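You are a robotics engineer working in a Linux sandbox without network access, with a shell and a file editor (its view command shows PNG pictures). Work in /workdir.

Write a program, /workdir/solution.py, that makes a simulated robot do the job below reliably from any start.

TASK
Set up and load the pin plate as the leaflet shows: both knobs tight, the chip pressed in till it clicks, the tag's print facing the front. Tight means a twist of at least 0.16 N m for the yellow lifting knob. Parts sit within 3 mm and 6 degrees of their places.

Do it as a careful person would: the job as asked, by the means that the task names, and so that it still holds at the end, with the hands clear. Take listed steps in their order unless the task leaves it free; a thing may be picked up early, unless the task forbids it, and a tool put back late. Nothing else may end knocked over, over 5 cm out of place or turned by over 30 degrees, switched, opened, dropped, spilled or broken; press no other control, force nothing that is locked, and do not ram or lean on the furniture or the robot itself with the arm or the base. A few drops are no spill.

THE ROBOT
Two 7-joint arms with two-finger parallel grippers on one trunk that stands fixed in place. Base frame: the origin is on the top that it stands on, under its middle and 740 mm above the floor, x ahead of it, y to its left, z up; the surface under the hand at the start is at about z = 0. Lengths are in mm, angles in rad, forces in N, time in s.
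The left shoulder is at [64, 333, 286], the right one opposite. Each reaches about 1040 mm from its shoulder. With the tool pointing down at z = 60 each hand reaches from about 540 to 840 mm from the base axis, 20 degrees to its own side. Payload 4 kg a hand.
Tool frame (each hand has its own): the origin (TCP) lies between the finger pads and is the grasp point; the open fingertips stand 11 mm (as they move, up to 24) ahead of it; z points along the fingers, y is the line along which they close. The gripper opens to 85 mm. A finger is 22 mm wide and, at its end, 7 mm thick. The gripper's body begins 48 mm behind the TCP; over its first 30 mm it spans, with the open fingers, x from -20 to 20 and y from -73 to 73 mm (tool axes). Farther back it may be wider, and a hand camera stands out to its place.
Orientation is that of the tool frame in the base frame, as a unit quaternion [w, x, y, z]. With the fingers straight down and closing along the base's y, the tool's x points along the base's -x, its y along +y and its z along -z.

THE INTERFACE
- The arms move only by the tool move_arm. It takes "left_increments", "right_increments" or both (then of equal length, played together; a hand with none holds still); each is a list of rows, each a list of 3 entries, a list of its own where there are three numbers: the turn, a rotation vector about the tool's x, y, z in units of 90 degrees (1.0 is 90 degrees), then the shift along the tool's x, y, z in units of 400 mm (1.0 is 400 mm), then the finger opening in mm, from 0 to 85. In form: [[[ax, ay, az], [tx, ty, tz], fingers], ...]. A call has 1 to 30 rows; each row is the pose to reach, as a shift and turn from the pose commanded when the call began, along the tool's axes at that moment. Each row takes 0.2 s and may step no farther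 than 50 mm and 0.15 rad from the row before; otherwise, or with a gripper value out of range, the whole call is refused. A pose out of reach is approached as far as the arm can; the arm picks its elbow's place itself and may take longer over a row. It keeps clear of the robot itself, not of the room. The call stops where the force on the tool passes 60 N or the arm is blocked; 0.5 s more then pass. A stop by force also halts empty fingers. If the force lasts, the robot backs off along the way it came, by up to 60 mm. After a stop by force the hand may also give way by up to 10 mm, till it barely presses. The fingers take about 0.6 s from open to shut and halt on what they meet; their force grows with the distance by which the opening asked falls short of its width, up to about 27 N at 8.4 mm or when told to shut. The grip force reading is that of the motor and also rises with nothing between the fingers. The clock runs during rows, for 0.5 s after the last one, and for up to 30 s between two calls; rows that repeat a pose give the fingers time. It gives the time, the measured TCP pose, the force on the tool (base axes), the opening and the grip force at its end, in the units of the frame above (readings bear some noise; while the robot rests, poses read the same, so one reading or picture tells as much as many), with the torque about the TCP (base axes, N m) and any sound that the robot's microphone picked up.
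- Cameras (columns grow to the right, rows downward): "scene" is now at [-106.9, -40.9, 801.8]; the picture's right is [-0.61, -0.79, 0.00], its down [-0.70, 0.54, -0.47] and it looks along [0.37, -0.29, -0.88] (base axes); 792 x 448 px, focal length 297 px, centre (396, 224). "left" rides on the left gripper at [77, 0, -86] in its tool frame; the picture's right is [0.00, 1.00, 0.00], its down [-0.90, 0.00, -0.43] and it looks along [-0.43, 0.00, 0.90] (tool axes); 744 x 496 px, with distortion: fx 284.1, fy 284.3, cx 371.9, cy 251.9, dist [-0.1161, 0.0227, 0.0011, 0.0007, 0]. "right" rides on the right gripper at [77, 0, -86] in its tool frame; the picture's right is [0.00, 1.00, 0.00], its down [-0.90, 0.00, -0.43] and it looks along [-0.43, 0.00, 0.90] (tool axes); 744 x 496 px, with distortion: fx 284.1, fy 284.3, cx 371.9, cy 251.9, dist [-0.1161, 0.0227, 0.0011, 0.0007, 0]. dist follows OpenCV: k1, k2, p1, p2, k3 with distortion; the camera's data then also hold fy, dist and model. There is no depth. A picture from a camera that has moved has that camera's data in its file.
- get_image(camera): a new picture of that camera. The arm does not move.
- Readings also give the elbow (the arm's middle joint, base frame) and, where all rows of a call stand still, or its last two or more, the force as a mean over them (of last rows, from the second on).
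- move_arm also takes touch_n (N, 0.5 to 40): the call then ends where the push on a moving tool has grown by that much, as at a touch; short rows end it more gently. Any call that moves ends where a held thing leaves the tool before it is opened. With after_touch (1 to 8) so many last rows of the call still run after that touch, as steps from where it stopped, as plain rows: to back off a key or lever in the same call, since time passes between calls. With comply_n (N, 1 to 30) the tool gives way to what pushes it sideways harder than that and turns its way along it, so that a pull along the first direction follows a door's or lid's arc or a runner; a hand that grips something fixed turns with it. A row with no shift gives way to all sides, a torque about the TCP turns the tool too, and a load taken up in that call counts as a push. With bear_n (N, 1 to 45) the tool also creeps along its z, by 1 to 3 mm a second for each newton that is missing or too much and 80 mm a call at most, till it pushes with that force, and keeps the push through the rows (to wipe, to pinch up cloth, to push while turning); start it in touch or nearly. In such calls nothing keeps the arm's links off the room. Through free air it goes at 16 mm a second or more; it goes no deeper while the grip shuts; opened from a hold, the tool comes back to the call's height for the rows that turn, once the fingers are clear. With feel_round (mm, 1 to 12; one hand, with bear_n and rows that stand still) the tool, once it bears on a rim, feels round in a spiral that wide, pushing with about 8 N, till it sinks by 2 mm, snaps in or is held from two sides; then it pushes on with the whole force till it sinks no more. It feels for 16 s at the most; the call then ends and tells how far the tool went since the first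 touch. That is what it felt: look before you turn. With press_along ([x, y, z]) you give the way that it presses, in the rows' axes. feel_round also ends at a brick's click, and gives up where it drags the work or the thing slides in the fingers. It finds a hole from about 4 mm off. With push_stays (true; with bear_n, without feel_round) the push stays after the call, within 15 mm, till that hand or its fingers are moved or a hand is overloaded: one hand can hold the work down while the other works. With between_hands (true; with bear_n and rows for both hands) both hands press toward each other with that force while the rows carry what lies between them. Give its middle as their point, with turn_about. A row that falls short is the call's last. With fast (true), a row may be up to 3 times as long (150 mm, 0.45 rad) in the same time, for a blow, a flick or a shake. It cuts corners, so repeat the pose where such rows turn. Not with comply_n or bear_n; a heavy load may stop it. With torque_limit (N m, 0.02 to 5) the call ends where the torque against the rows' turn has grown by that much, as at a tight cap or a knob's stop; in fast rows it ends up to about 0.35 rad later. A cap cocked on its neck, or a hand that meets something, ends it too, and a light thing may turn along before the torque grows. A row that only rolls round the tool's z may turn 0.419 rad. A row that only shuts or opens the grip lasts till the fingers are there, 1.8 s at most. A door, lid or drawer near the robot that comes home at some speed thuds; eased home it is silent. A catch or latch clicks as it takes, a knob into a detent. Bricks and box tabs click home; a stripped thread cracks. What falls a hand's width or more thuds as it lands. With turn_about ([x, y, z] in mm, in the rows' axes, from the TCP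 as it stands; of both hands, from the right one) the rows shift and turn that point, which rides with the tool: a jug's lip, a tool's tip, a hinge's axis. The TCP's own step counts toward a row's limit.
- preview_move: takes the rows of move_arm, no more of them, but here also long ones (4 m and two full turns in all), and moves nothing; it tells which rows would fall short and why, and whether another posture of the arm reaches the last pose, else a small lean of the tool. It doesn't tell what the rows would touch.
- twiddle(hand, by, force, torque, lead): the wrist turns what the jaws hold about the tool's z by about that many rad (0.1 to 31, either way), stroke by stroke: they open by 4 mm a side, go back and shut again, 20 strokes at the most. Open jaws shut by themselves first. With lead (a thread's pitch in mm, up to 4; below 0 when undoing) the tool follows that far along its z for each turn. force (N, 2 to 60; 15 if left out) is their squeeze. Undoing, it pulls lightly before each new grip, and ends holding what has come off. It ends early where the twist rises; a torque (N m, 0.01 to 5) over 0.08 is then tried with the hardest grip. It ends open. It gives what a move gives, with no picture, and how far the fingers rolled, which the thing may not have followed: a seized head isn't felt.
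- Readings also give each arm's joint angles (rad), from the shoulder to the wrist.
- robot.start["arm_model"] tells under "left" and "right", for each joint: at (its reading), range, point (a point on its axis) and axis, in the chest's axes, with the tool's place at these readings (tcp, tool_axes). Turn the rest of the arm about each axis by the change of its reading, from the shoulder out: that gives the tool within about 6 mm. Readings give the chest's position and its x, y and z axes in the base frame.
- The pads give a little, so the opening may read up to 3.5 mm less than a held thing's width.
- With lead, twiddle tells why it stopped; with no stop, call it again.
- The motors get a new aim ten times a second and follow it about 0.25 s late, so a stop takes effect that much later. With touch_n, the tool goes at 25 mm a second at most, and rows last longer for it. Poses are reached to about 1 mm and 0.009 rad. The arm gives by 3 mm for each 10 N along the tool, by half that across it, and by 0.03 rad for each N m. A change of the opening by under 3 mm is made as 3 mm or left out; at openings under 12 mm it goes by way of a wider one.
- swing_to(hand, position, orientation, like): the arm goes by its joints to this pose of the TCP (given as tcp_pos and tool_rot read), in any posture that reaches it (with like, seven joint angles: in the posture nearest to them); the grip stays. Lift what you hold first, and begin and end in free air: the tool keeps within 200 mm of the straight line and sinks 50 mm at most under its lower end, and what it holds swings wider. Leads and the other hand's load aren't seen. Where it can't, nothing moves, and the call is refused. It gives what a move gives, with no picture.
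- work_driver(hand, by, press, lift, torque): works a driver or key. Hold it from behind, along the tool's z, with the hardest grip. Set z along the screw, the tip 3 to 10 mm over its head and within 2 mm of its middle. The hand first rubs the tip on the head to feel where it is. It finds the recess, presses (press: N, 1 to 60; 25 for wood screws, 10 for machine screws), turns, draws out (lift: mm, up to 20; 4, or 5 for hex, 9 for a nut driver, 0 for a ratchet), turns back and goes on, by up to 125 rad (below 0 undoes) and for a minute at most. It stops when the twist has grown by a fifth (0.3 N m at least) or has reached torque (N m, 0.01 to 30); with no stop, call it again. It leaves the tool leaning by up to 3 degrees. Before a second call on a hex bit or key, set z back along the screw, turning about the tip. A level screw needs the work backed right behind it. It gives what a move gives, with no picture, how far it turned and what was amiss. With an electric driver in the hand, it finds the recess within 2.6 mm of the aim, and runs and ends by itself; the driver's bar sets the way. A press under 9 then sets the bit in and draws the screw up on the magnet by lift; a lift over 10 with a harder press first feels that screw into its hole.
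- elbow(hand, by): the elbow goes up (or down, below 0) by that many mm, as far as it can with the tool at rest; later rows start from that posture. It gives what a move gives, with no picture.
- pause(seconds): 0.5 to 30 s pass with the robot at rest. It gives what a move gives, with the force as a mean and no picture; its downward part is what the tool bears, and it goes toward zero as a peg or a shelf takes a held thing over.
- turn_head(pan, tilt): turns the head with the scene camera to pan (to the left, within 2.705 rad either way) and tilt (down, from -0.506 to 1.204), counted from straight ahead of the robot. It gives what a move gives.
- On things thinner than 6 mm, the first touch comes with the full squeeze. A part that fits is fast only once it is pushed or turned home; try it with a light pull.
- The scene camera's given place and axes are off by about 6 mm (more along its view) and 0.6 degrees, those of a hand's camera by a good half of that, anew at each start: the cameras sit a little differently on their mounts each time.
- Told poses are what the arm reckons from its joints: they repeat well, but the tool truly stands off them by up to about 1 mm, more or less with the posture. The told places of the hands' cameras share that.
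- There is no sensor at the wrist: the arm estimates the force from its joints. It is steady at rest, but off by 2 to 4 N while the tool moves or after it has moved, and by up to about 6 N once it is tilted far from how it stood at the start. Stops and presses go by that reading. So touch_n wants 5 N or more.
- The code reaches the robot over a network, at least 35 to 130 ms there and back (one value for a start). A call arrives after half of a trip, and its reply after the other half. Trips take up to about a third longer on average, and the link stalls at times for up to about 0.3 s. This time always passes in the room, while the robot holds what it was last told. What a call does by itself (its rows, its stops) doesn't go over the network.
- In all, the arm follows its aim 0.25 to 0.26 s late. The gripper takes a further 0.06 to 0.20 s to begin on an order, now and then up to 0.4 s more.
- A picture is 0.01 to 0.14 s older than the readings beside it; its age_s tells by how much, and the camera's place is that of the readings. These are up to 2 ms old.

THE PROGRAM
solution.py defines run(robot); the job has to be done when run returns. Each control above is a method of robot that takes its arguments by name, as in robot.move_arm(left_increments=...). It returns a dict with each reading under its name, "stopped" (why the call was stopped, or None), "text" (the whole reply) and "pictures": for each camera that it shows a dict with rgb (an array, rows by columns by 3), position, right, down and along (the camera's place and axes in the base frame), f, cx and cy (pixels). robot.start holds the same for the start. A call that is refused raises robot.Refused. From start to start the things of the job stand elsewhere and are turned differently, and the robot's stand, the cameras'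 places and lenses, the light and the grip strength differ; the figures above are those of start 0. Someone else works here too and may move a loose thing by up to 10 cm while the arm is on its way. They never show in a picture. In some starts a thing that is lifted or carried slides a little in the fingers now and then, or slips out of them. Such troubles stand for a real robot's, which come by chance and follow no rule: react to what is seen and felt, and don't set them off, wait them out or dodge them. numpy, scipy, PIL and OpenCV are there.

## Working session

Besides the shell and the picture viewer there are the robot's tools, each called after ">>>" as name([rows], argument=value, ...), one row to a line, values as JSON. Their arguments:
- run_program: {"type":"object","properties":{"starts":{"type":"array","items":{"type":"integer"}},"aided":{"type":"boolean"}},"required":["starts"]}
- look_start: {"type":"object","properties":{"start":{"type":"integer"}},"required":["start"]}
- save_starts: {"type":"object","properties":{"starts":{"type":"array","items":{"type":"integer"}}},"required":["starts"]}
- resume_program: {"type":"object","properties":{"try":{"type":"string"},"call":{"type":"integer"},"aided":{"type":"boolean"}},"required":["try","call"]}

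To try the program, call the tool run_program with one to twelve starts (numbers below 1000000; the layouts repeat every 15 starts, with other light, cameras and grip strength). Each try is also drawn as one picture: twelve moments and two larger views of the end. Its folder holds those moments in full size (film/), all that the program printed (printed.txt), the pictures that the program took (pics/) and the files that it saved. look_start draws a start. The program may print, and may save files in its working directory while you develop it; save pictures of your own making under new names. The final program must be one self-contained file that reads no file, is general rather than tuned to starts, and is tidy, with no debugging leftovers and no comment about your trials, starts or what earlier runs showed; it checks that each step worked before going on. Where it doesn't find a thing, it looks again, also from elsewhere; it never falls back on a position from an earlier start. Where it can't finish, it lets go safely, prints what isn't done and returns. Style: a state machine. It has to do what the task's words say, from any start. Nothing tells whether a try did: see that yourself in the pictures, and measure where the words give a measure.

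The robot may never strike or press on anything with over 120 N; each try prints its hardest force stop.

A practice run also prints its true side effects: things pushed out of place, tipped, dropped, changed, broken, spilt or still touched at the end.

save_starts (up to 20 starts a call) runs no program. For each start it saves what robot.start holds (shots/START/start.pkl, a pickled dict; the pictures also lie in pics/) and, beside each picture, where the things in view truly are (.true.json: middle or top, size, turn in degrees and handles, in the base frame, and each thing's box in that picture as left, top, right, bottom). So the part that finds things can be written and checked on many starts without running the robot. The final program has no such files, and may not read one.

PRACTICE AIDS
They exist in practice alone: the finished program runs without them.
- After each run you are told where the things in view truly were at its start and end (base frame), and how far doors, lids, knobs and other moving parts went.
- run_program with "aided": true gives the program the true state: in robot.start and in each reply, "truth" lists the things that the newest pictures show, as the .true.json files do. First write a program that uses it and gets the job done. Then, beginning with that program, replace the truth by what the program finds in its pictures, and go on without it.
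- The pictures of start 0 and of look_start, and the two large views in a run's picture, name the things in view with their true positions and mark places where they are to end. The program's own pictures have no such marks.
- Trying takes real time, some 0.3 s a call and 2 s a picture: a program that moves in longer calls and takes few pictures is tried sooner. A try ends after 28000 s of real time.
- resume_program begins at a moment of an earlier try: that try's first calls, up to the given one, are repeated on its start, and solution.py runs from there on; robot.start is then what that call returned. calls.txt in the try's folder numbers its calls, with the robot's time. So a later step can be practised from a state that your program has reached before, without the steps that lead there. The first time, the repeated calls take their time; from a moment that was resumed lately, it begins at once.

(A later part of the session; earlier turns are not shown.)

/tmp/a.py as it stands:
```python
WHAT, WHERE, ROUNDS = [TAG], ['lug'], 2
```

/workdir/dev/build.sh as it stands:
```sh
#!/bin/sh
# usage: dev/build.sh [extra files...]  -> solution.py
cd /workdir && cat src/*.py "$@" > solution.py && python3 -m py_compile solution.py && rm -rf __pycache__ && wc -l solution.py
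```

```bash
cd /workdir; grep -E "^(FETCH alu|FETCH bra)" -A22 runs/033_start85/log.txt | grep -E "^(FETCH|PRINT|LIFT|CARRY)|move_|swing|sighted" | cut -c1-175 | sed -n 1,120p
```

```text
FETCH brass billet [328.6 -22.1  29.9]->[ 154.7 -337.7   49.9] left c2.9 open44 pick(l-22 h15) place(l-22 h30) foot[20. -0. 55.]
    634 t1069 move_ l 2  pos [257.1 -15.8 297.7] F [-0.4 -2.4 -0.7] T [ 0.47 -0.13  0.09] op 44.0 gf 0.1 q   
    635 t1071 swing l   pos [331.5 -21.5 146.5] F [-1.7 -1.9  0.6] T [ 0.22 -0.36 -0.06] op 44.0 gf 0.1 q [ 0.69  0.64 -0.01  1.58 -0.34  1.18 -0.78]  
  sighted [328.53 -20.91  29.87] moved [-0.08  1.17  0.  ] score 0.58 []
    637 t1072 move_ l 2  pos [330.9 -20.4  94.6] F [ 0.5 -1.7  1.3] T [ 0.28 -0.18 -0.08] op 44.0 gf 0.1 q   
  sighted [328.53 -20.91  29.87] moved [0. 0. 0.] score -0.01 []
PRINT fetch: the brass billet is not where it was
    639 t1073 move_ l 2  pos [330.9 -20.3 106.3] F [ 0.2 -0.9 -1. ] T [ 0.15 -0.07 -0.14] op 44.0 gf 0.1 q   
    640 t1084 swing l   pos [405.9 413.5 333.9] F [ 0.2 -2.  -0.6] T [ 0.47  0.03 -0.08] op 44.0 gf 0.1 q [-1.25  0.4  -1.42  1.62  0.4   1.46  2.76]  
    641 t1085 move_ r 2  pos [ 133.3 -694.   333.8] F [ 0.5  1.7 -1.8] T [-0.14  0.31 -0.03] op 85.2 gf 0.0 q   
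    642 t1090 swing r   pos [ 148.3 -647.8  307.3] F [ 1.2  0.2 -1.1] T [-0.02  0.28 -0.14] op 85.2 gf 0.1 q [-1.17  0.07  0.06  1.78  0.08  1.3  -1.76]  
    644 t1094 swing r   pos [  88.9 -503.1  293.8] F [-1.4  0.  -2.1] T [-0.1  -0.2  -0.17] op 85.2 gf 0.0 q [-1.42 -0.31 -0.01  2.15  0.    1.3  -0.68]  
    646 t1098 swing r   pos [ 263.1 -399.3  244.1] F [-0.3  0.1 -0.4] T [-0.01  0.08 -0.11] op 85.2 gf 0.0 q [-0.38 -0.15 -0.04  2.21 -0.    1.08  0.34]  
    648 t1100 swing r   pos [ 271.5 -275.   258.2] F [ 0.6  0.6 -1.1] T [-0.01  0.21 -0.1 ] op 85.2 gf 0.0 q [ 0.18 -0.02 -0.13  2.06  0.04  1.27  0.2 ]  
    650 t1102 swing r   pos [ 271.2 -410.5  178.9] F [ 0.7  1.6 -1.5] T [-0.29  0.29  0.11] op 85.2 gf 0.0 q [-0.42  0.12  0.06  2.23 -0.09  0.96 -0.34]  
FETCH brass billet [346.1  73.4  29.9]->[ 154.7 -337.7   49.9] left c3.0 open44 pick(l-22 h0) place(l-22 h15) foot[20. -0. 55.]
    681 t1188 move_ l 2  pos [346.8 -17.6 133.7] F [-1.7 -1.6 -0.8] T [ 0.44 -0.26  0.  ] op 43.6 gf 0.1 q   
    682 t1190 swing l   pos [349.2  73.8 146.7] F [-0.4 -0.6  0.3] T [ 0.12 -0.06  0.01] op 43.6 gf 0.0 q [ 0.56  0.6   0.    1.66 -0.22  1.23 -0.45]  
  sighted [346.37  73.52  29.87] moved [0.27 0.17 0.  ] score 0.60 []
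    684 t1191 move_ l 2  pos [349.2  73.7  94.9] F [ 0.6 -1.   1.4] T [ 0.22 -0.06  0.02] op 43.6 gf 0.0 q   
  sighted [346.46  73.35  29.87] moved [ 0.09 -0.17  0.  ] score 0.63 []
    686 t1192 move_ l 1  pos [349.2  73.7  94.9] F [ 0.7 -1.1  1.2] T [ 0.26 -0.06  0.03] op 43.6 gf 0.0 q   
    687 t1195 move_ l 10 {'touch_n': 10} pos [348.8  73.9  57.8] F [-0.3 -1.1  1.6] T [ 0.28 -0.23  0.02] op 43.6 gf 0.1 q [ 0.55  0.76 -0.01  1.72 -0.24  1.01 -0.39]  
    688 t1197 move_ l 2  pos [349.4  73.2  58. ] F [ 0.  -0.6  0.6] T [ 0.16 -0.04 -0.01] op 31.6 gf 25.7 q   
LIFT
    689 t1198 move_ l 3  pos [348.8  73.1  74.1] F [ 0.8  0.5 -3.8] T [ 0.08 -0.06  0.01] op 31.6 gf 25.8 q   
    690 t1200 move_ l 3  pos [348.8  74.2 146.7] F [ 0.7 -1.1 -5. ] T [ 0.32 -0.07  0.02] op 31.6 gf 26.0 q   
CARRY
    691 t1202 swing l   pos [ 311.1 -154.9  149.4] F [ 0.4  0.  -4.8] T [ 0.06 -0.03  0.02] op 31.6 gf 25.7 q [ 0.93  0.83  0.02  1.18 -0.34  1.34 -0.91]  
    692 t1204 swing l   pos [ 157.1 -337.1  145.9] F [ 0.1  0.  -4.3] T [ 0.04  0.13 -0.02] op 31.6 gf 25.9 q [ 1.25  1.04  0.02  0.74 -0.42  1.4  -1.43]  
    694 t1205 move_ l 1  pos [ 155.8 -336.3  146.9] F [ 0.  -0.2 -4.8] T [-0.03  0.11  0.11] op 31.6 gf 25.5 q   
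    695 t1210 move_ l 20 {'touch_n': 8.0} pos [ 156.7 -336.2   77.7] F [-0.9 -1.5 -1.4] T [ 0.13 -0.18  0.02] op 31.6 gf 25.5 q [ 1.25  1.11  0.01  0.83 -0.43  1.26 -1.37] sto
FETCH aluminium billet [  66.3 -417.3   29.9]->[ 154.7 -441.7   49.9] right c3.2 open56 pick(l-45 h-90) place(l-45 h-60) foot[35. -0. 45.]
    700 t1230 swing l   pos [487.8  40.1 271.8] F [ 0.3 -2.6 -0.3] T [ 0.33  0.01 -0.03] op 44.4 gf 0.0 q [ 0.02  0.71 -0.66  1.19 -0.04  1.43  0.68]  
    701 t1237 swing l   pos [405.6 413.3 333.5] F [ 0.1 -1.2 -0.8] T [ 0.38 -0.06  0.  ] op 44.4 gf 0.0 q [-1.25  0.41 -1.43  1.63  0.41  1.46  2.75]  
    702 t1238 move_ r 2  pos [ 133.6 -694.2  334.4] F [ 1.5  1.6 -1.6] T [ 0.14  0.31 -0.15] op 56.4 gf 0.2 q   
    703 t1241 swing r   pos [  66.1 -424.3  167.6] F [-1.2 -0.5 -2.2] T [ 0.13 -0.11 -0.04] op 56.4 gf 0.0 q [-1.56  0.43  0.    2.26 -0.01  1.24 -0.  ]  
  sighted [  65.81 -417.82   29.87] moved [-0.52 -0.5   0.  ] score 0.57 []
    705 t1242 move_ r 3  pos [  65.8 -424.8   94.3] F [-0.1  1.7 -1.3] T [-0.1   0.11  0.38] op 56.4 gf 0.2 q   
  sighted [  65.9  -418.41   29.87] moved [ 0.09 -0.59  0.  ] score 0.48 []
    707 t1243 move_ r 1  pos [  65.7 -425.    94.8] F [-0.3  1.7 -1.4] T [0.   0.03 0.29] op 56.4 gf 0.1 q   
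    708 t1245 move_ r 10 {'touch_n': 10} pos [  65.9 -425.8   56.5] F [-0.8  0.1 -0.8] T [-0.01  0.23  0.32] op 56.4 gf 0.1 q [-1.56  0.76 -0.    2.3  -0.01  0.85  0.  ]  
    709 t1247 move_ r 2  pos [  66.  -425.7   56.6] F [-0.5 -0.2 -0.8] T [0.07 0.24 0.28] op 43.2 gf 25.7 q   
LIFT
    710 t1248 move_ r 3  pos [  66.  -425.6   72.4] F [ 0.2  0.1 -4.6] T [ 0.25  0.29 -0.01] op 43.2 gf 25.7 q   
    711 t1249 move_ r 4  pos [  66.1 -425.5  167.8] F [-1.   0.6 -3.5] T [ 0.   -0.16  0.13] op 43.2 gf 26.2 q   
CARRY
    712 t1252 swing r   pos [ 151.6 -448.7  168.8] F [-1.2  0.4 -3. ] T [ 0.07  0.26 -0.06] op 0.0 gf 20.6 q [-1.02  0.5  -0.02  2.08 -0.04  1.34 -0.05] stopped (right hand): 
PRINT carry: the right arm did not arrive: stopped (right hand): the held thing left the tool; the commanded pose is now the measured one
    713 t1252 move_ r 2  pos [ 151.5 -449.1  168.5] F [-1.3  0.3 -3.1] T [ 0.07  0.26 -0.09] op 0.0 gf 21.0 q   
    714 t1254 move_ r 2  pos [ 151.5 -449.1  168.4] F [-1.1  0.3 -3. ] T [ 0.09  0.27 -0.07] op 8.0 gf 0.2 q   
FETCH aluminium billet [ 160.2 -452.2   41.9]L->[ 278.  -198.    29.9] RELAY right c7.0 open56 pick(l-34 h-63) place(l56 h135) foot[-49.  -0.  45.]
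    740 t1346 swing l   pos [405.6 413.3 334. ] F [ 0.3 -1.6 -0.6] T [ 0.27 -0.07  0.04] op 84.8 gf 0.0 q [-1.24  0.4  -1.41  1.62  0.39  1.46  2.77]  
    741 t1347 move_ r 2  pos [ 133.5 -694.   333.9] F [ 0.9  1.9 -1.3] T [-0.19  0.31 -0.16] op 56.4 gf 0.1 q   
    742 t1349 swing r   pos [ 176.1 -484.1  135.3] F [-1.   0.3 -1.4] T [-0.21  0.03 -0.04] op 56.4 gf 0.0 q [-1.02  0.48 -0.01  2.09 -0.05  1.15 -0.06]  
  sighted [ 158.99 -448.29   41.87] moved [-1.21  3.93  0.  ] score 0.63 []
    744 t1350 move_ r 2  pos [ 175.1 -480.    92.1] F [-0.2  1.5 -0.2] T [-0.26  0.22  0.01] op 56.4 gf 0.1 q   
  sighted [ 158.62 -447.53   41.87] moved [-0.37  0.75  0.  ] score 0.53 []
    746 t1351 move_ r 1  pos [ 175.1 -480.1   92.5] F [-0.3  1.4 -0.3] T [-0.25  0.24  0.01] op 56.4 gf 0.0 q   
    747 t1354 move_ r 10 {'touch_n': 10} pos [ 174.4 -479.    51.7] F [-0.2  0.  -0.2] T [-0.15  0.17  0.36] op 56.4 gf 0.0 q [-1.02  0.69 -0.01  2.16 -0.07  0.88 -0.04]  
    748 t1356 move_ r 2  pos [ 174.5 -479.6   51.8] F [-1.6 -1.  -0.7] T [-0.1  0.2  0.3] op 43.6 gf 25.6 q   
LIFT
    749 t1357 move_ r 3  pos [ 174.8 -479.4   68.9] F [-0.1 -0.5 -5.3] T [ 0.1   0.28 -0.02] op 43.6 gf 26.5 q   
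    750 t1358 move_ r 3  pos [ 175.1 -479.2  135.3] F [-0.4  0.7 -4.7] T [-0.04  0.24  0.04] op 43.6 gf 26.2 q   
CARRY
    751 t1364 swing r   pos [ 336.1 -342.   173.5] F [-1.4 -0.6 -4.6] T [-0.02 -0.01 -0.11] op 43.6 gf 26.2 q [-0.68  0.67 -0.24  1.82 -0.33  1.41  1.66]  
    752 t1367 swing r   pos [ 284.7 -204.9  177.1] F [-0.6 -2.2 -5.3] T [ 0.21  0.28 -0.11] op 43.6 gf 26.2 q [-0.46  0.71 -0.47  1.96 -0.36  1.3   2.57]  
    754 t1368 move_ r 1  pos [ 284.8 -205.1  177.1] F [-0.6 -2.2 -5.2] T [ 0.2   0.26 -0.12] op 43.6 gf 26.2 q   
    755 t1374 move_ r 28 {'touch_n': 8.0} pos [ 285.  -204.8   63.6] F [-1.5  1.  -4.1] T [-0.04  0.38 -0.01] op 43.6 gf 25.7 q [-0.42  0.98 -0.41  1.97 -0.3   1.05  2.66] sto
FETCH aluminium billet [ 279.2 -197.3   29.9]->[ 154.7 -441.7   49.9] left c2.7 open56 pick(l22 h-90) place(l22 h-120) foot[-22.  -0.  53.]
    794 t1471 move_ l 2  pos [279.1 -45.7 308. ] F [-0.9 -2.2 -1.8] T [ 0.54 -0.33 -0.06] op 56.0 gf 0.1 q   
    795 t1475 swing l   pos [ 278.2 -197.3  168.5] F [-1.9 -0.5  1. ] T [ 0.14 -0.23 -0.02] op 56.0 gf 0.1 q [ 1.08  0.54  0.01  1.7  -0.35  0.59  0.76]  
  sighted [ 278.21 -196.45   29.87] moved [-0.96  0.88  0.  ] score 0.57 []
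    797 t1476 move_ l 3  pos [ 278.  -195.9   95.7] F [-0.9 -1.8  2.1] T [ 0.42 -0.21 -0.05] op 56.0 gf 0.1 q   
  sighted [ 278.04 -196.6    29.87] moved [-0.17 -0.15  0.  ] score 0.58 []
    799 t1477 move_ l 1  pos [ 277.6 -196.9   96.4] F [-0.3 -1.2  1.2] T [ 0.23 -0.09 -0.12] op 56.0 gf 0.0 q   
    800 t1479 move_ l 10 {'touch_n': 10} pos [ 278.4 -196.7   56.9] F [-0.6 -1.5  2.4] T [ 0.48 -0.12 -0.11] op 56.0 gf 0.1 q [ 1.    0.74 -0.12  1.79 -0.39  0.29  0.86]  
    801 t1481 move_ l 2  pos [ 278.3 -196.7   57. ] F [-0.4 -1.6  2.1] T [ 0.42 -0.12 -0.11] op 43.6 gf 26.4 q   
LIFT
    802 t1482 move_ l 3  pos [ 277.9 -196.8   73.1] F [-0.6 -0.7 -2.7] T [ 0.17 -0.13 -0.05] op 43.6 gf 25.6 q   
    803 t1483 move_ l 4  pos [ 277.5 -195.9  156.6] F [ 0.1 -2.4 -0.8] T [ 0.29 -0.05 -0.2 ] op 0.0 gf 20.7 q  stopped in row 4 (left hand): the held thing left the tool; the 
PRINT lift: the left arm fell short: stopped in row 4 (left hand): the held thing left the tool; the commanded pose is now the measured one
    804 t1484 move_ l 2  pos [ 277.8 -195.9  156.7] F [-0.4 -2.1 -0.6] T [ 0.3  -0.16 -0.22] op 0.0 gf 19.9 q   
    805 t1485 move_ l 2  pos [ 277.8 -195.9  156.7] F [-0.5 -2.1 -0.6] T [ 0.3  -0.17 -0.21] op 8.0 gf 0.0 q   
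    806 t1492 swing l   pos [405.6 413.8 333.9] F [-0.6 -3.2 -1.2] T [ 0.69 -0.15 -0.13] op 8.0 gf 0.1 q [-1.24  0.39 -1.4   1.62  0.39  1.46  2.77]  
    807 t1492 move_ r 2  pos [ 133.7 -694.8  333.4] F [ 2.4  0.6 -2.1] T [-0.05  0.54 -0.02] op 85.2 gf 0.1 q   
    808 t1496 swing r   pos [ 137.  -578.3  310.9] F [ 0.2 -0.9 -0.6] T [-0.01  0.17 -0.12] op 85.2 gf 0.1 q [-1.16 -0.13  0.02  1.97  0.08  1.27 -1.19]  
FETCH aluminium billet [ 271.6 -196.1   29.9]->[ 154.7 -441.7   49.9] left c2.7 open56 pick(l22 h-45) place(l22 h-120) foot[-22.  -0.  53.]
    848 t1602 move_ l 2  pos [ 288.  -159.7  132.9] F [-0.6 -1.5 -0.2] T [ 0.51 -0.21  0.03] op 56.4 gf 0.1 q   
    849 t1604 swing l   pos [ 271.1 -196.1  168.6] F [-0.4 -2.2 -0.1] T [ 0.53 -0.23  0.11] op 56.4 gf 0.0 q [ 1.3   0.53  0.01  1.71  0.34  0.58 -0.75]  
  sighted [ 271.21 -196.01   29.87] moved [-0.43  0.09  0.  ] score 0.57 []
    851 t1606 move_ l 3  pos [ 271.4 -195.9   95.5] F [-1.  -1.7  1.5] T [0.42 0.02 0.1 ] op 56.4 gf 0.0 q   
  sighted [ 270.92 -195.77   29.87] moved [-0.29  0.25  0.  ] score 0.58 []
    853 t1607 move_ l 1  pos [ 271.  -196.2   96.2] F [-1.  -1.9  1.5] T [0.44 0.02 0.1 ] op 56.4 gf 0.0 q   
    854 t1609 move_ l 10 {'touch_n': 10} pos [ 271.  -195.6   57. ] F [-0.6 -2.   1.7] T [ 0.62  0.06 -0.07] op 56.4 gf 0.2 q [ 1.37  0.73  0.12  1.81  0.39  0.29 -0.87]  
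    855 t1610 move_ l 2  pos [ 270.8 -195.5   57. ] F [-1.1 -2.4  0.1] T [ 0.52 -0.1  -0.05] op 43.6 gf 26.0 q   
LIFT
    856 t1612 move_ l 3  pos [ 270.7 -195.6   73.5] F [-0.9 -1.4 -5.1] T [ 0.42 -0.21 -0.08] op 43.6 gf 26.0 q   
    857 t1613 move_ l 4  pos [ 270.7 -196.   169. ] F [-0.9 -2.  -3.8] T [ 0.52 -0.2  -0.11] op 43.6 gf 25.4 q   
CARRY
    858 t1618 swing l   pos [ 145.  -491.1  196.3] F [ 0.7  0.1 -2. ] T [-0.03 -0.05 -0.11] op 43.6 gf 25.5 q [ 1.24  1.13 -0.25  0.54 -0.29  1.06  0.61]  
    859 t1620 swing l   pos [ 155.  -441.6  168.9] F [ 0.5 -2.  -2.5] T [ 0.32 -0.06 -0.03] op 43.6 gf 25.8 q [ 1.34  1.09  0.    0.56 -0.29  1.21  0.81]  
    861 t1620 move_ l 1  pos [ 154.1 -441.8  168.6] F [ 0.9 -1.4 -1.9] T [0.2  0.03 0.02] op 43.6 gf 25.8 q   
    862 t1626 move_ l 25 {'touch_n': 8.0} pos [ 154.2 -441.6   76.7] F [-0.3 -1.1 -0.7] T [ 0.3  -0.17 -0.06] op 43.2 gf 25.4 q [ 1.33  1.16 -0.03  0.71 -0.29  1.    0.87] sto
FETCH aluminium billet [152.7  73.1  29.9]->[ 246.7 -337.7   49.9] left c2.8 open56 pick(l22 h180) place(l22 h-120) foot[-22.  -0.  53.]
    867 t1638 move_ l 2  pos [ 154.4 -441.6  168.5] F [-0.3 -1.4  0.7] T [ 0.26 -0.13  0.04] op 56.0 gf 0.1 q   
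    868 t1643 swing l   pos [152.8  73.3 168.9] F [ 2.1 -1.9 -0.3] T [0.36 0.18 0.03] op 56.0 gf 0.0 q [ 0.87  0.29 -0.01  2.12 -0.35  1.02  2.49]  
  sighted [152.98  74.38  29.87] moved [0.28 1.26 0.  ] score 0.48 []
    870 t1645 move_ l 3  pos [152.9  74.5  95.9] F [-0.1 -0.2  1.6] T [ 0.07 -0.12 -0.02] op 56.0 gf 0.0 q   
  sighted [152.2   74.46  29.87] moved [-0.78  0.08  0.  ] score 0.53 []
    872 t1646 move_ l 1  pos [151.8  75.   96.2] F [ 0.2 -0.5  1. ] T [ 0.21 -0.03 -0.11] op 56.0 gf 0.2 q   
    873 t1648 move_ l 10 {'touch_n': 10} pos [151.4  74.7  56.4] F [ 0.8 -1.2  1.2] T [0.34 0.05 0.04] op 55.5 gf 0.0 q [ 0.83  0.57 -0.06  2.24 -0.47  0.64  2.67]  
    874 t1650 move_ l 2  pos [152.1  74.6  57.1] F [-0.3 -0.7  0.8] T [ 0.15 -0.11 -0.09] op 44.0 gf 26.1 q   
LIFT
    875 t1651 move_ l 3  pos [152.3  74.7  73.4] F [-0.3 -0.7 -4.8] T [ 0.01  0.18 -0.01] op 44.0 gf 25.9 q   
    876 t1652 move_ l 4  pos [152.6  74.8 150.8] F [ 1.2 -1.1 -1.4] T [ 0.17  0.23 -0.12] op 0.0 gf 20.3 q  stopped in row 4 (left hand): the held thing left the tool; the com
PRINT lift: the left arm fell short: stopped in row 4 (left hand): the held thing left the tool; the commanded pose is now the measured one
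    877 t1653 move_ l 2  pos [152.5  74.9 150.7] F [ 1.  -0.8 -0.9] T [ 0.1   0.27 -0.04] op 0.0 gf 20.9 q   
    878 t1654 move_ l 2  pos [152.5  74.9 150.6] F [ 0.9 -0.7 -0.7] T [ 0.09  0.25 -0.02] op 8.0 gf 0.1 q   
    879 t1660 swing l   pos [405.9 413.8 334.2] F [-0.6 -2.5 -1.2] T [ 0.5  -0.27 -0.11] op 8.0 gf 0.1 q [-1.24  0.4  -1.41  1.62  0.4   1.46  2.77]  
```

```bash
cd /workdir; echo "RATES = {PIN: 0.0, TAG: 0.0, CHIP: 0.3, KNOB: 0.2, BRASS: 0.7, ALUMINIUM: 0.7}" > /tmp/a.py; dev/build.sh dev/trace.py dev/inj.py /tmp/a.py
```

```text
2249 solution.py
```

>>> run_program(starts=[45,46,48,49,51,53,55,58], aided=true)

```text
start 45: the program ran to its end; ended at 1915 s after 1019 calls; force stops 0; side effects: none; picture: runs/034_start45/film.png
truly, at the start (base frame, mm): nest pin middle [286.0, -668.0, 25.0], turned 90.0 degrees; nest pin middle [286.0, -632.0, 25.0], turned 90.0 degrees; nest pin middle [250.0, -668.0, 25.0], turned 90.0 degrees; nest pin middle [286.0, -148.0, 25.0], turned 90.0 degrees; nest pin middle [286.0, -112.0, 25.0], turned 90.0 degrees; nest pin middle [250.0, -148.0, 25.0], turned 90.0 degrees; nest pin middle [250.0, -632.0, 25.0], turned 90.0 degrees; nest pin middle [214.0, -668.0, 25.0], turned 90.0 degrees; nest pin middle [214.0, -632.0, 25.0], turned 90.0 degrees; nest pin middle [250.0, -112.0, 25.0], turned 90.0 degrees; nest pin middle [214.0, -148.0, 25.0], turned 90.0 degrees; nest pin middle [214.0, -112.0, 25.0], turned 90.0 degrees; brass billet middle [343.0, -739.0, 30.0], turned 109.0 degrees; aluminium billet middle [286.0, 40.0, 30.0], turned -28.0 degrees; aluminium billet middle [-38.0, -703.0, 30.0], turned 36.0 degrees; brass billet middle [344.0, -316.0, 30.0], turned 36.0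 degrees
truly, at the end (base frame, mm): nest pin middle [166.0, -318.0, 29.0], turned 89.0 degrees; nest pin middle [131.0, -338.0, 29.0], turned 65.0 degrees; nest pin middle [139.0, -417.0, 29.0], turned 60.0 degrees; nest pin middle [275.0, -338.0, 29.0], turned 105.0 degrees; nest pin middle [224.0, -442.0, 29.0], turned 90.0 degrees; nest pin middle [232.0, -313.0, 29.0], turned 90.0 degrees; nest pin middle [165.0, -358.0, 29.0], turned 17.0 degrees; nest pin middle [183.0, -442.0, 29.0], turned 60.0 degrees; nest pin middle [139.0, -467.0, 29.0], turned 60.0 degrees; nest pin middle [232.0, -363.0, 29.0], turned 135.0 degrees; nest pin middle [258.0, -462.0, 29.0], turned 15.0 degrees; brass billet middle [247.0, -442.0, 50.0], turned 139.0 degrees; aluminium billet middle [247.0, -338.0, 50.0], turned -26.0 degrees; aluminium billet middle [155.0, -444.0, 50.0], turned 29.0 degrees; brass billet middle [153.0, -336.0, 50.0], turned -2.0 degrees; green order tag middle [132.0, -512.0, 31.0], turned 90.0 degrees
drops 4 setbacks 4 done 11111111111111111111

start 46: the program ran to its end; ended at 3052 s after 1356 calls; force stops 0; side effects: nest billet1 on the floor; picture: runs/034_start46/film.png
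truly, at the start (base frame, mm): nest pin middle [286.0, -718.0, 25.0], turned 90.0 degrees; nest pin middle [286.0, -682.0, 25.0], turned 90.0 degrees; nest pin middle [250.0, -718.0, 25.0], turned 90.0 degrees; nest pin middle [286.0, -198.0, 25.0], turned 90.0 degrees; nest pin middle [286.0, -162.0, 25.0], turned 90.0 degrees; nest pin middle [250.0, -198.0, 25.0], turned 90.0 degrees; nest pin middle [250.0, -682.0, 25.0], turned 90.0 degrees; nest pin middle [214.0, -718.0, 25.0], turned 90.0 degrees; nest pin middle [214.0, -682.0, 25.0], turned 90.0 degrees; brass billet middle [196.0, -832.0, 30.0], turned 118.0 degrees; aluminium billet middle [357.0, -253.0, 30.0], turned -47.0 degrees; aluminium billet middle [1.0, -846.0, 30.0], turned -70.0 degrees; brass billet middle [44.0, -413.0, 30.0], turned 44.0 degrees; green order tag middle [170.0, -700.0, 27.0], turned 90.0 degrees; yellow lifting knob middle [89.0, -729.0, 15.0], turned 75.0 degrees; yellow lifting knob middle [39.0, -234.0, 15.0], turned 69.0 degrees
truly, at the end (base frame, mm): nest pin middle [166.0, -369.0, 29.0], turned 59.0 degrees; nest pin middle [131.0, -388.0, 29.0], turned 46.0 degrees; nest pin middle [140.0, -467.0, 29.0], turned 32.0 degrees; nest pin middle [275.0, -388.0, 29.0], turned 60.0 degrees; nest pin middle [223.0, -492.0, 29.0], turned 45.0 degrees; nest pin middle [257.0, -512.0, 29.0], turned 15.0 degrees; nest pin middle [165.0, -408.0, 29.0], turned 16.0 degrees; nest pin middle [231.0, -413.0, 29.0], turned 138.0 degrees; nest pin middle [139.0, -517.0, 29.0], turned 74.0 degrees; nest pin middle [232.0, -363.0, 29.0], turned 105.0 degrees; nest pin middle [183.0, -492.0, 29.0], turned -163.0 degrees; brass billet middle [155.0, -388.0, 50.0], turned 102.0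 degrees; aluminium billet middle [154.0, -494.0, 50.0], turned 35.0 degrees; brass billet middle [247.0, -492.0, 50.0], turned 94.0 degrees; green order tag middle [132.0, -562.0, 31.0], turned 90.0 degrees; yellow lifting knob middle [200.0, -570.0, 35.0], turned 4.0 degrees
drops 4 setbacks 17 done 11111101111111111101

start 48: the program ran to its end; ended at 1884 s after 981 calls; force stops 0; side effects: none; picture: runs/034_start48/film.png
truly, at the start (base frame, mm): nest pin middle [286.0, -668.0, 25.0], turned 90.0 degrees; nest pin middle [286.0, -632.0, 25.0], turned 90.0 degrees; nest pin middle [250.0, -668.0, 25.0], turned 90.0 degrees; nest pin middle [286.0, -148.0, 25.0], turned 90.0 degrees; nest pin middle [286.0, -112.0, 25.0], turned 90.0 degrees; nest pin middle [250.0, -148.0, 25.0], turned 90.0 degrees; nest pin middle [250.0, -632.0, 25.0], turned 90.0 degrees; nest pin middle [214.0, -668.0, 25.0], turned 90.0 degrees; nest pin middle [214.0, -632.0, 25.0], turned 90.0 degrees; nest pin middle [250.0, -112.0, 25.0], turned 90.0 degrees; nest pin middle [214.0, -148.0, 25.0], turned 90.0 degrees; nest pin middle [214.0, -112.0, 25.0], turned 90.0 degrees; brass billet middle [4.0, -665.0, 30.0], turned -39.0 degrees; aluminium billet middle [251.0, 5.0, 30.0], turned 170.0 degrees; aluminium billet middle [142.0, -773.0, 30.0], turned 99.0 degrees; brass billet middle [76.0, -226.0, 30.0], turned -35.0 degrees
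truly, at the end (base frame, mm): nest pin middle [166.0, -318.0, 29.0], turned 60.0 degrees; nest pin middle [131.0, -338.0, 29.0], turned 59.0 degrees; nest pin middle [139.0, -417.0, 29.0], turned 61.0 degrees; nest pin middle [275.0, -338.0, 29.0], turned 105.0 degrees; nest pin middle [223.0, -442.0, 29.0], turned 92.0 degrees; nest pin middle [232.0, -313.0, 29.0], turned 90.0 degrees; nest pin middle [165.0, -358.0, 29.0], turned 16.0 degrees; nest pin middle [183.0, -442.0, 29.0], turned 60.0 degrees; nest pin middle [139.0, -467.0, 29.0], turned 59.0 degrees; nest pin middle [232.0, -363.0, 29.0], turned 121.0 degrees; nest pin middle [257.0, -462.0, 29.0], turned 45.0 degrees; nest pin middle [257.0, -422.0, 29.0], turned 119.0 degrees; brass billet middle [245.0, -442.0, 50.0], turned -45.0 degrees; aluminium billet middle [153.0, -442.0, 50.0], turned 155.0 degrees; aluminium billet middle [246.0, -338.0, 50.0], turned -41.0 degrees; brass billet middle [154.0, -338.0, 50.0], turned 44.0 degrees
drops 4 setbacks 5 done 11111111111111111111

start 49: the program ran to its end; ended at 1797 s after 936 calls; force stops 0; side effects: none; picture: runs/034_start49/film.png
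truly, at the start (base frame, mm): nest pin middle [286.0, -668.0, 25.0], turned 90.0 degrees; nest pin middle [286.0, -632.0, 25.0], turned 90.0 degrees; nest pin middle [250.0, -668.0, 25.0], turned 90.0 degrees; nest pin middle [286.0, -148.0, 25.0], turned 90.0 degrees; nest pin middle [286.0, -112.0, 25.0], turned 90.0 degrees; nest pin middle [250.0, -148.0, 25.0], turned 90.0 degrees; nest pin middle [250.0, -632.0, 25.0], turned 90.0 degrees; nest pin middle [214.0, -668.0, 25.0], turned 90.0 degrees; nest pin middle [214.0, -632.0, 25.0], turned 90.0 degrees; nest pin middle [250.0, -112.0, 25.0], turned 90.0 degrees; nest pin middle [214.0, -148.0, 25.0], turned 90.0 degrees; nest pin middle [214.0, -112.0, 25.0], turned 90.0 degrees; brass billet middle [279.0, -774.0, 30.0], turned 66.0 degrees; aluminium billet middle [357.0, -246.0, 30.0], turned -49.0 degrees; aluminium billet middle [363.0, -687.0, 30.0], turned -43.0 degrees; brass billet middle [332.0, -57.0, 30.0], turned -56.0 degrees
truly, at the end (base frame, mm): nest pin middle [140.0, -417.0, 29.0], turned 45.0 degrees; nest pin middle [131.0, -338.0, 29.0], turned -65.0 degrees; nest pin middle [275.0, -338.0, 29.0], turned 151.0 degrees; nest pin middle [165.0, -318.0, 29.0], turned 105.0 degrees; nest pin middle [166.0, -358.0, 29.0], turned 105.0 degrees; nest pin middle [232.0, -313.0, 29.0], turned 90.0 degrees; nest pin middle [183.0, -442.0, 29.0], turned 135.0 degrees; nest pin middle [223.0, -442.0, 29.0], turned 89.0 degrees; nest pin middle [140.0, -467.0, 29.0], turned 90.0 degrees; nest pin middle [232.0, -363.0, 29.0], turned 135.0 degrees; nest pin middle [257.0, -462.0, 29.0], turned 15.0 degrees; nest pin middle [257.0, -422.0, 29.0], turned 15.0 degrees; brass billet middle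 [245.0, -441.0, 50.0], turned 28.0 degrees; aluminium billet middle [153.0, -441.0, 50.0], turned -49.0 degrees; aluminium billet middle [247.0, -338.0, 50.0], turned 14.0 degrees; brass billet middle [153.0, -337.0, 50.0], turned -60.0 degrees
drops 4 setbacks 5 done 11111111111111111111

start 51: the program ran to its end; ended at 4629 s after 2514 calls; force stops 0; side effects: none; picture: runs/034_start51/film.png
truly, at the start (base frame, mm): nest pin middle [286.0, -668.0, 25.0], turned 90.0 degrees; nest pin middle [286.0, -632.0, 25.0], turned 90.0 degrees; nest pin middle [250.0, -668.0, 25.0], turned 90.0 degrees; nest pin middle [286.0, -148.0, 25.0], turned 90.0 degrees; nest pin middle [286.0, -112.0, 25.0], turned 90.0 degrees; nest pin middle [250.0, -148.0, 25.0], turned 90.0 degrees; nest pin middle [250.0, -632.0, 25.0], turned 90.0 degrees; nest pin middle [214.0, -668.0, 25.0], turned 90.0 degrees; nest pin middle [214.0, -632.0, 25.0], turned 90.0 degrees; nest pin middle [250.0, -112.0, 25.0], turned 90.0 degrees; nest pin middle [214.0, -148.0, 25.0], turned 90.0 degrees; nest pin middle [214.0, -112.0, 25.0], turned 90.0 degrees; brass billet middle [334.0, -534.0, 30.0], turned 38.0 degrees; aluminium billet middle [48.0, -204.0, 30.0], turned 142.0 degrees; aluminium billet middle [108.0, -724.0, 30.0], turned -1.0 degrees; brass billet middle [318.0, -292.0, 30.0], turned -83.0 degrees
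truly, at the end (base frame, mm): nest pin middle [257.0, -422.0, 29.0], turned 103.0 degrees; nest pin middle [275.0, -338.0, 29.0], turned -165.0 degrees; nest pin middle [257.0, -462.0, 29.0], turned 75.0 degrees; nest pin middle [131.0, -338.0, 29.0], turned 134.0 degrees; nest pin middle [165.0, -318.0, 29.0], turned 104.0 degrees; nest pin middle [165.0, -358.0, 29.0], turned 135.0 degrees; nest pin middle [223.0, -442.0, 29.0], turned 105.0 degrees; nest pin middle [183.0, -442.0, 29.0], turned 61.0 degrees; nest pin middle [139.0, -467.0, 29.0], turned 88.0 degrees; nest pin middle [140.0, -417.0, 29.0], turned 120.0 degrees; nest pin middle [231.0, -313.0, 29.0], turned 90.0 degrees; nest pin middle [232.0, -363.0, 29.0], turned 135.0 degrees; brass billet middle [334.0, -534.0, 30.0], turned 38.0 degrees; aluminium billet middle [279.0, -198.0, 22.0], turned 90.0 degrees; aluminium billet middle [152.0, -442.0, 50.0], turned 59.0 degrees; brass billet middle [154.0, -340.0, 50.0], turned -98.0 degrees
drops 1 setbacks 1 done 11111111111111111100

start 53: the program ran to its end; ended at 1546 s after 828 calls; force stops 0; side effects: none; picture: runs/034_start53/film.png
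truly, at the start (base frame, mm): nest pin middle [286.0, -768.0, 25.0], turned 90.0 degrees; nest pin middle [286.0, -732.0, 25.0], turned 90.0 degrees; nest pin middle [250.0, -768.0, 25.0], turned 90.0 degrees; nest pin middle [286.0, -248.0, 25.0], turned 90.0 degrees; nest pin middle [286.0, -212.0, 25.0], turned 90.0 degrees; nest pin middle [250.0, -248.0, 25.0], turned 90.0 degrees; nest pin middle [250.0, -732.0, 25.0], turned 90.0 degrees; nest pin middle [214.0, -768.0, 25.0], turned 90.0 degrees; nest pin middle [214.0, -732.0, 25.0], turned 90.0 degrees; nest pin middle [250.0, -212.0, 25.0], turned 90.0 degrees; nest pin middle [214.0, -248.0, 25.0], turned 90.0 degrees; nest pin middle [214.0, -212.0, 25.0], turned 90.0 degrees; brass billet middle [175.0, -835.0, 30.0], turned -33.0 degrees; aluminium billet middle [152.0, -130.0, 30.0], turned -4.0 degrees; aluminium billet middle [113.0, -692.0, 30.0], turned 136.0 degrees; brass billet middle [53.0, -424.0, 30.0], turned -47.0 degrees
truly, at the end (base frame, mm): nest pin middle [166.0, -419.0, 29.0], turned 60.0 degrees; nest pin middle [131.0, -438.0, 29.0], turned 30.0 degrees; nest pin middle [232.0, -413.0, 29.0], turned 75.0 degrees; nest pin middle [275.0, -438.0, 29.0], turned 75.0 degrees; nest pin middle [183.0, -542.0, 29.0], turned 2.0 degrees; nest pin middle [140.0, -567.0, 29.0], turned 4.0 degrees; nest pin middle [165.0, -458.0, 29.0], turned 15.0 degrees; nest pin middle [232.0, -463.0, 29.0], turned 60.0 degrees; nest pin middle [139.0, -517.0, 29.0], turned 91.0 degrees; nest pin middle [223.0, -542.0, 29.0], turned 91.0 degrees; nest pin middle [258.0, -562.0, 29.0], turned -15.0 degrees; nest pin middle [257.0, -522.0, 29.0], turned 46.0 degrees; brass billet middle [153.0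, -439.0, 50.0], turned -60.0 degrees; aluminium billet middle [154.0, -542.0, 50.0], turned -164.0 degrees; aluminium billet middle [246.0, -439.0, 50.0], turned 106.0 degrees; brass billet middle [248.0, -542.0, 50.0], turned -62.0 degrees
drops 3 setbacks 3 done 11111111111111111111

start 55: the program ran to its end; ended at 1877 s after 958 calls; force stops 0; side effects: none; picture: runs/034_start55/film.png
truly, at the start (base frame, mm): nest pin middle [286.0, -668.0, 25.0], turned 90.0 degrees; nest pin middle [286.0, -632.0, 25.0], turned 90.0 degrees; nest pin middle [250.0, -668.0, 25.0], turned 90.0 degrees; nest pin middle [286.0, -148.0, 25.0], turned 90.0 degrees; nest pin middle [286.0, -112.0, 25.0], turned 90.0 degrees; nest pin middle [250.0, -148.0, 25.0], turned 90.0 degrees; nest pin middle [250.0, -632.0, 25.0], turned 90.0 degrees; nest pin middle [214.0, -668.0, 25.0], turned 90.0 degrees; nest pin middle [214.0, -632.0, 25.0], turned 90.0 degrees; nest pin middle [250.0, -112.0, 25.0], turned 90.0 degrees; brass billet middle [240.0, -770.0, 30.0], turned 57.0 degrees; aluminium billet middle [152.0, 74.0, 30.0], turned 45.0 degrees; aluminium billet middle [65.0, -418.0, 30.0], turned -79.0 degrees; brass billet middle [328.0, -21.0, 30.0], turned -21.0 degrees; green order tag middle [170.0, -650.0, 27.0], turned 90.0 degrees; yellow lifting knob middle [44.0, -617.0, 15.0], turned 82.0 degrees
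truly, at the end (base frame, mm): nest pin middle [165.0, -318.0, 29.0], turned 61.0 degrees; nest pin middle [131.0, -338.0, 29.0], turned 59.0 degrees; nest pin middle [139.0, -417.0, 29.0], turned 45.0 degrees; nest pin middle [275.0, -338.0, 29.0], turned 105.0 degrees; nest pin middle [223.0, -442.0, 29.0], turned 76.0 degrees; nest pin middle [231.0, -313.0, 29.0], turned 90.0 degrees; nest pin middle [165.0, -357.0, 29.0], turned 15.0 degrees; nest pin middle [139.0, -467.0, 29.0], turned 119.0 degrees; nest pin middle [183.0, -442.0, 29.0], turned 60.0 degrees; nest pin middle [231.0, -363.0, 29.0], turned 135.0 degrees; nest pin middle [257.0, -462.0, 29.0], turned 15.0 degrees; brass billet middle [245.0, -441.0, 50.0], turned 86.0 degrees; aluminium billet middle [152.0, -442.0, 50.0], turned 105.0 degrees; aluminium billet middle [245.0, -338.0, 50.0], turned -55.0 degrees; brass billet middle [154.0, -338.0, 50.0], turned -30.0 degrees; green order tag middle [132.0, -512.0, 31.0], turned 90.0 degrees
drops 4 setbacks 5 done 11111111111111111111

start 58: the program ran to its end; ended at 1952 s after 936 calls; force stops 0; side effects: nest billet2 on the floor; picture: runs/034_start58/film.png
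truly, at the start (base frame, mm): nest pin middle [286.0, -668.0, 25.0], turned 90.0 degrees; nest pin middle [286.0, -632.0, 25.0], turned 90.0 degrees; nest pin middle [250.0, -668.0, 25.0], turned 90.0 degrees; nest pin middle [286.0, -148.0, 25.0], turned 90.0 degrees; nest pin middle [286.0, -112.0, 25.0], turned 90.0 degrees; nest pin middle [250.0, -148.0, 25.0], turned 90.0 degrees; nest pin middle [250.0, -632.0, 25.0], turned 90.0 degrees; nest pin middle [214.0, -668.0, 25.0], turned 90.0 degrees; nest pin middle [214.0, -632.0, 25.0], turned 90.0 degrees; nest pin middle [250.0, -112.0, 25.0], turned 90.0 degrees; nest pin middle [214.0, -148.0, 25.0], turned 90.0 degrees; nest pin middle [214.0, -112.0, 25.0], turned 90.0 degrees; brass billet middle [344.0, -493.0, 30.0], turned 9.0 degrees; aluminium billet middle [253.0, -5.0, 30.0], turned -113.0 degrees; aluminium billet middle [257.0, -781.0, 30.0], turned -120.0 degrees; brass billet middle [160.0, 38.0, 30.0], turned 20.0 degrees
truly, at the end (base frame, mm): nest pin middle [165.0, -319.0, 29.0], turned 61.0 degrees; nest pin middle [131.0, -338.0, 29.0], turned 59.0 degrees; nest pin middle [140.0, -417.0, 29.0], turned 59.0 degrees; nest pin middle [275.0, -338.0, 29.0], turned 105.0 degrees; nest pin middle [223.0, -442.0, 29.0], turned 90.0 degrees; nest pin middle [232.0, -313.0, 29.0], turned 90.0 degrees; nest pin middle [166.0, -358.0, 29.0], turned 30.0 degrees; nest pin middle [183.0, -442.0, 29.0], turned 59.0 degrees; nest pin middle [139.0, -467.0, 29.0], turned 60.0 degrees; nest pin middle [232.0, -363.0, 29.0], turned 135.0 degrees; nest pin middle [258.0, -462.0, 29.0], turned 28.0 degrees; nest pin middle [257.0, -422.0, 29.0], turned 105.0 degrees; brass billet middle [246.0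, -443.0, 50.0], turned 10.0 degrees; aluminium billet middle [153.0, -443.0, 50.0], turned -53.0 degrees; aluminium billet middle [1611.0, 742.0, -718.0], turned -169.0 degrees; brass billet middle [153.0, -339.0, 50.0], turned 77.0 degrees
drops 3 setbacks 10 done 11111111111111111101
```

```bash
cd /workdir; ls; ls src dev; wc -l src/*.py; ls runs | tail -15; cat dev/ev.sh; cat dev/build.sh
```

```text
dev
pics
runs
shots
solution.py
solution_src.py
src
start0
dev:
ba.pkl
base.py
build.sh
cal.pkl
cam.py
e1.py
e2.py
e3.py
e4.py
e5.py
ev.sh
fake.py
inj.py
kin0.py
lg.sh
lib.py
mont.py
rlib.py
sh.py
slib.py
slide.py
sol_026.py
sol_033.py
src_bak27
src_bak30
swings.pkl
t1.py
t10.py
t11.py
t12.py
t13.py
t2.py
t20.py
t21.py
t22.py
t23.py
t24.py
t25.py
t26.py
t27.py
t28.py
t29.py
t3.py
t30.py
t31.py
t32.py
t33.py
t34.py
t35.py
t4.py
t40.py
t41.py
t42.py
t43.py
t44.py
t45.py
t46.py
t47.py
t48.py
t49.py
t5.py
t50.py
t51.py
t52.py
t53.py
t54.py
t55.py
t56.py
t57.py
t58.py
t59.py
t6.py
t60.py
t61.py
t62.py
t63.py
t64.py
t65.py
t7.py
t8.py
t9.py
trace.py
truth.pkl
tw.py
v1.py
v2.py
v3.py
v4.py
verify.py
x1.py
x2.py
x3.py
x4.py
x5.py
x6.py
x7.py
xlib.py
y1.py
y2.py
y3.py

src:
00_head.py
05_job.py
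10_arm.py
20_plan.py
25_grasp.py
30_hand.py
40_view.py
42_plate.py
44_parts.py
46_bench.py
50_cell.py
60_job.py
   70 src/00_head.py
  217 src/05_job.py
  150 src/10_arm.py
  124 src/20_plan.py
   55 src/25_grasp.py
  169 src/30_hand.py
   95 src/40_view.py
  101 src/42_plate.py
  249 src/44_parts.py
   65 src/46_bench.py
  364 src/50_cell.py
  403 src/60_job.py
 2062 total
033_start87
033_start88
033_start89
033_start90
033_start91
033_start92
033_start95
034_start45
034_start46
034_start48
034_start49
034_start51
034_start53
034_start55
034_start58
#!/bin/sh
# usage: dev/ev.sh RUN  -> events of each start of a run
for d in /workdir/runs/$1_start*; do echo "== $d"; grep -E "^(DROP|PRINT|  TRUE|DRAG${2:+|$2})" $d/log.txt | grep -v -e "Not done" -e leaflet -e "soft jaw" -e "data chip.*tilt 180.*found" | uniq | cut -c1-${W:-165}; done
#!/bin/sh
# usage: dev/build.sh [extra files...]  -> solution.py
cd /workdir && cat src/*.py "$@" > solution.py && python3 -m py_compile solution.py && rm -rf __pycache__ && wc -l solution.py
```

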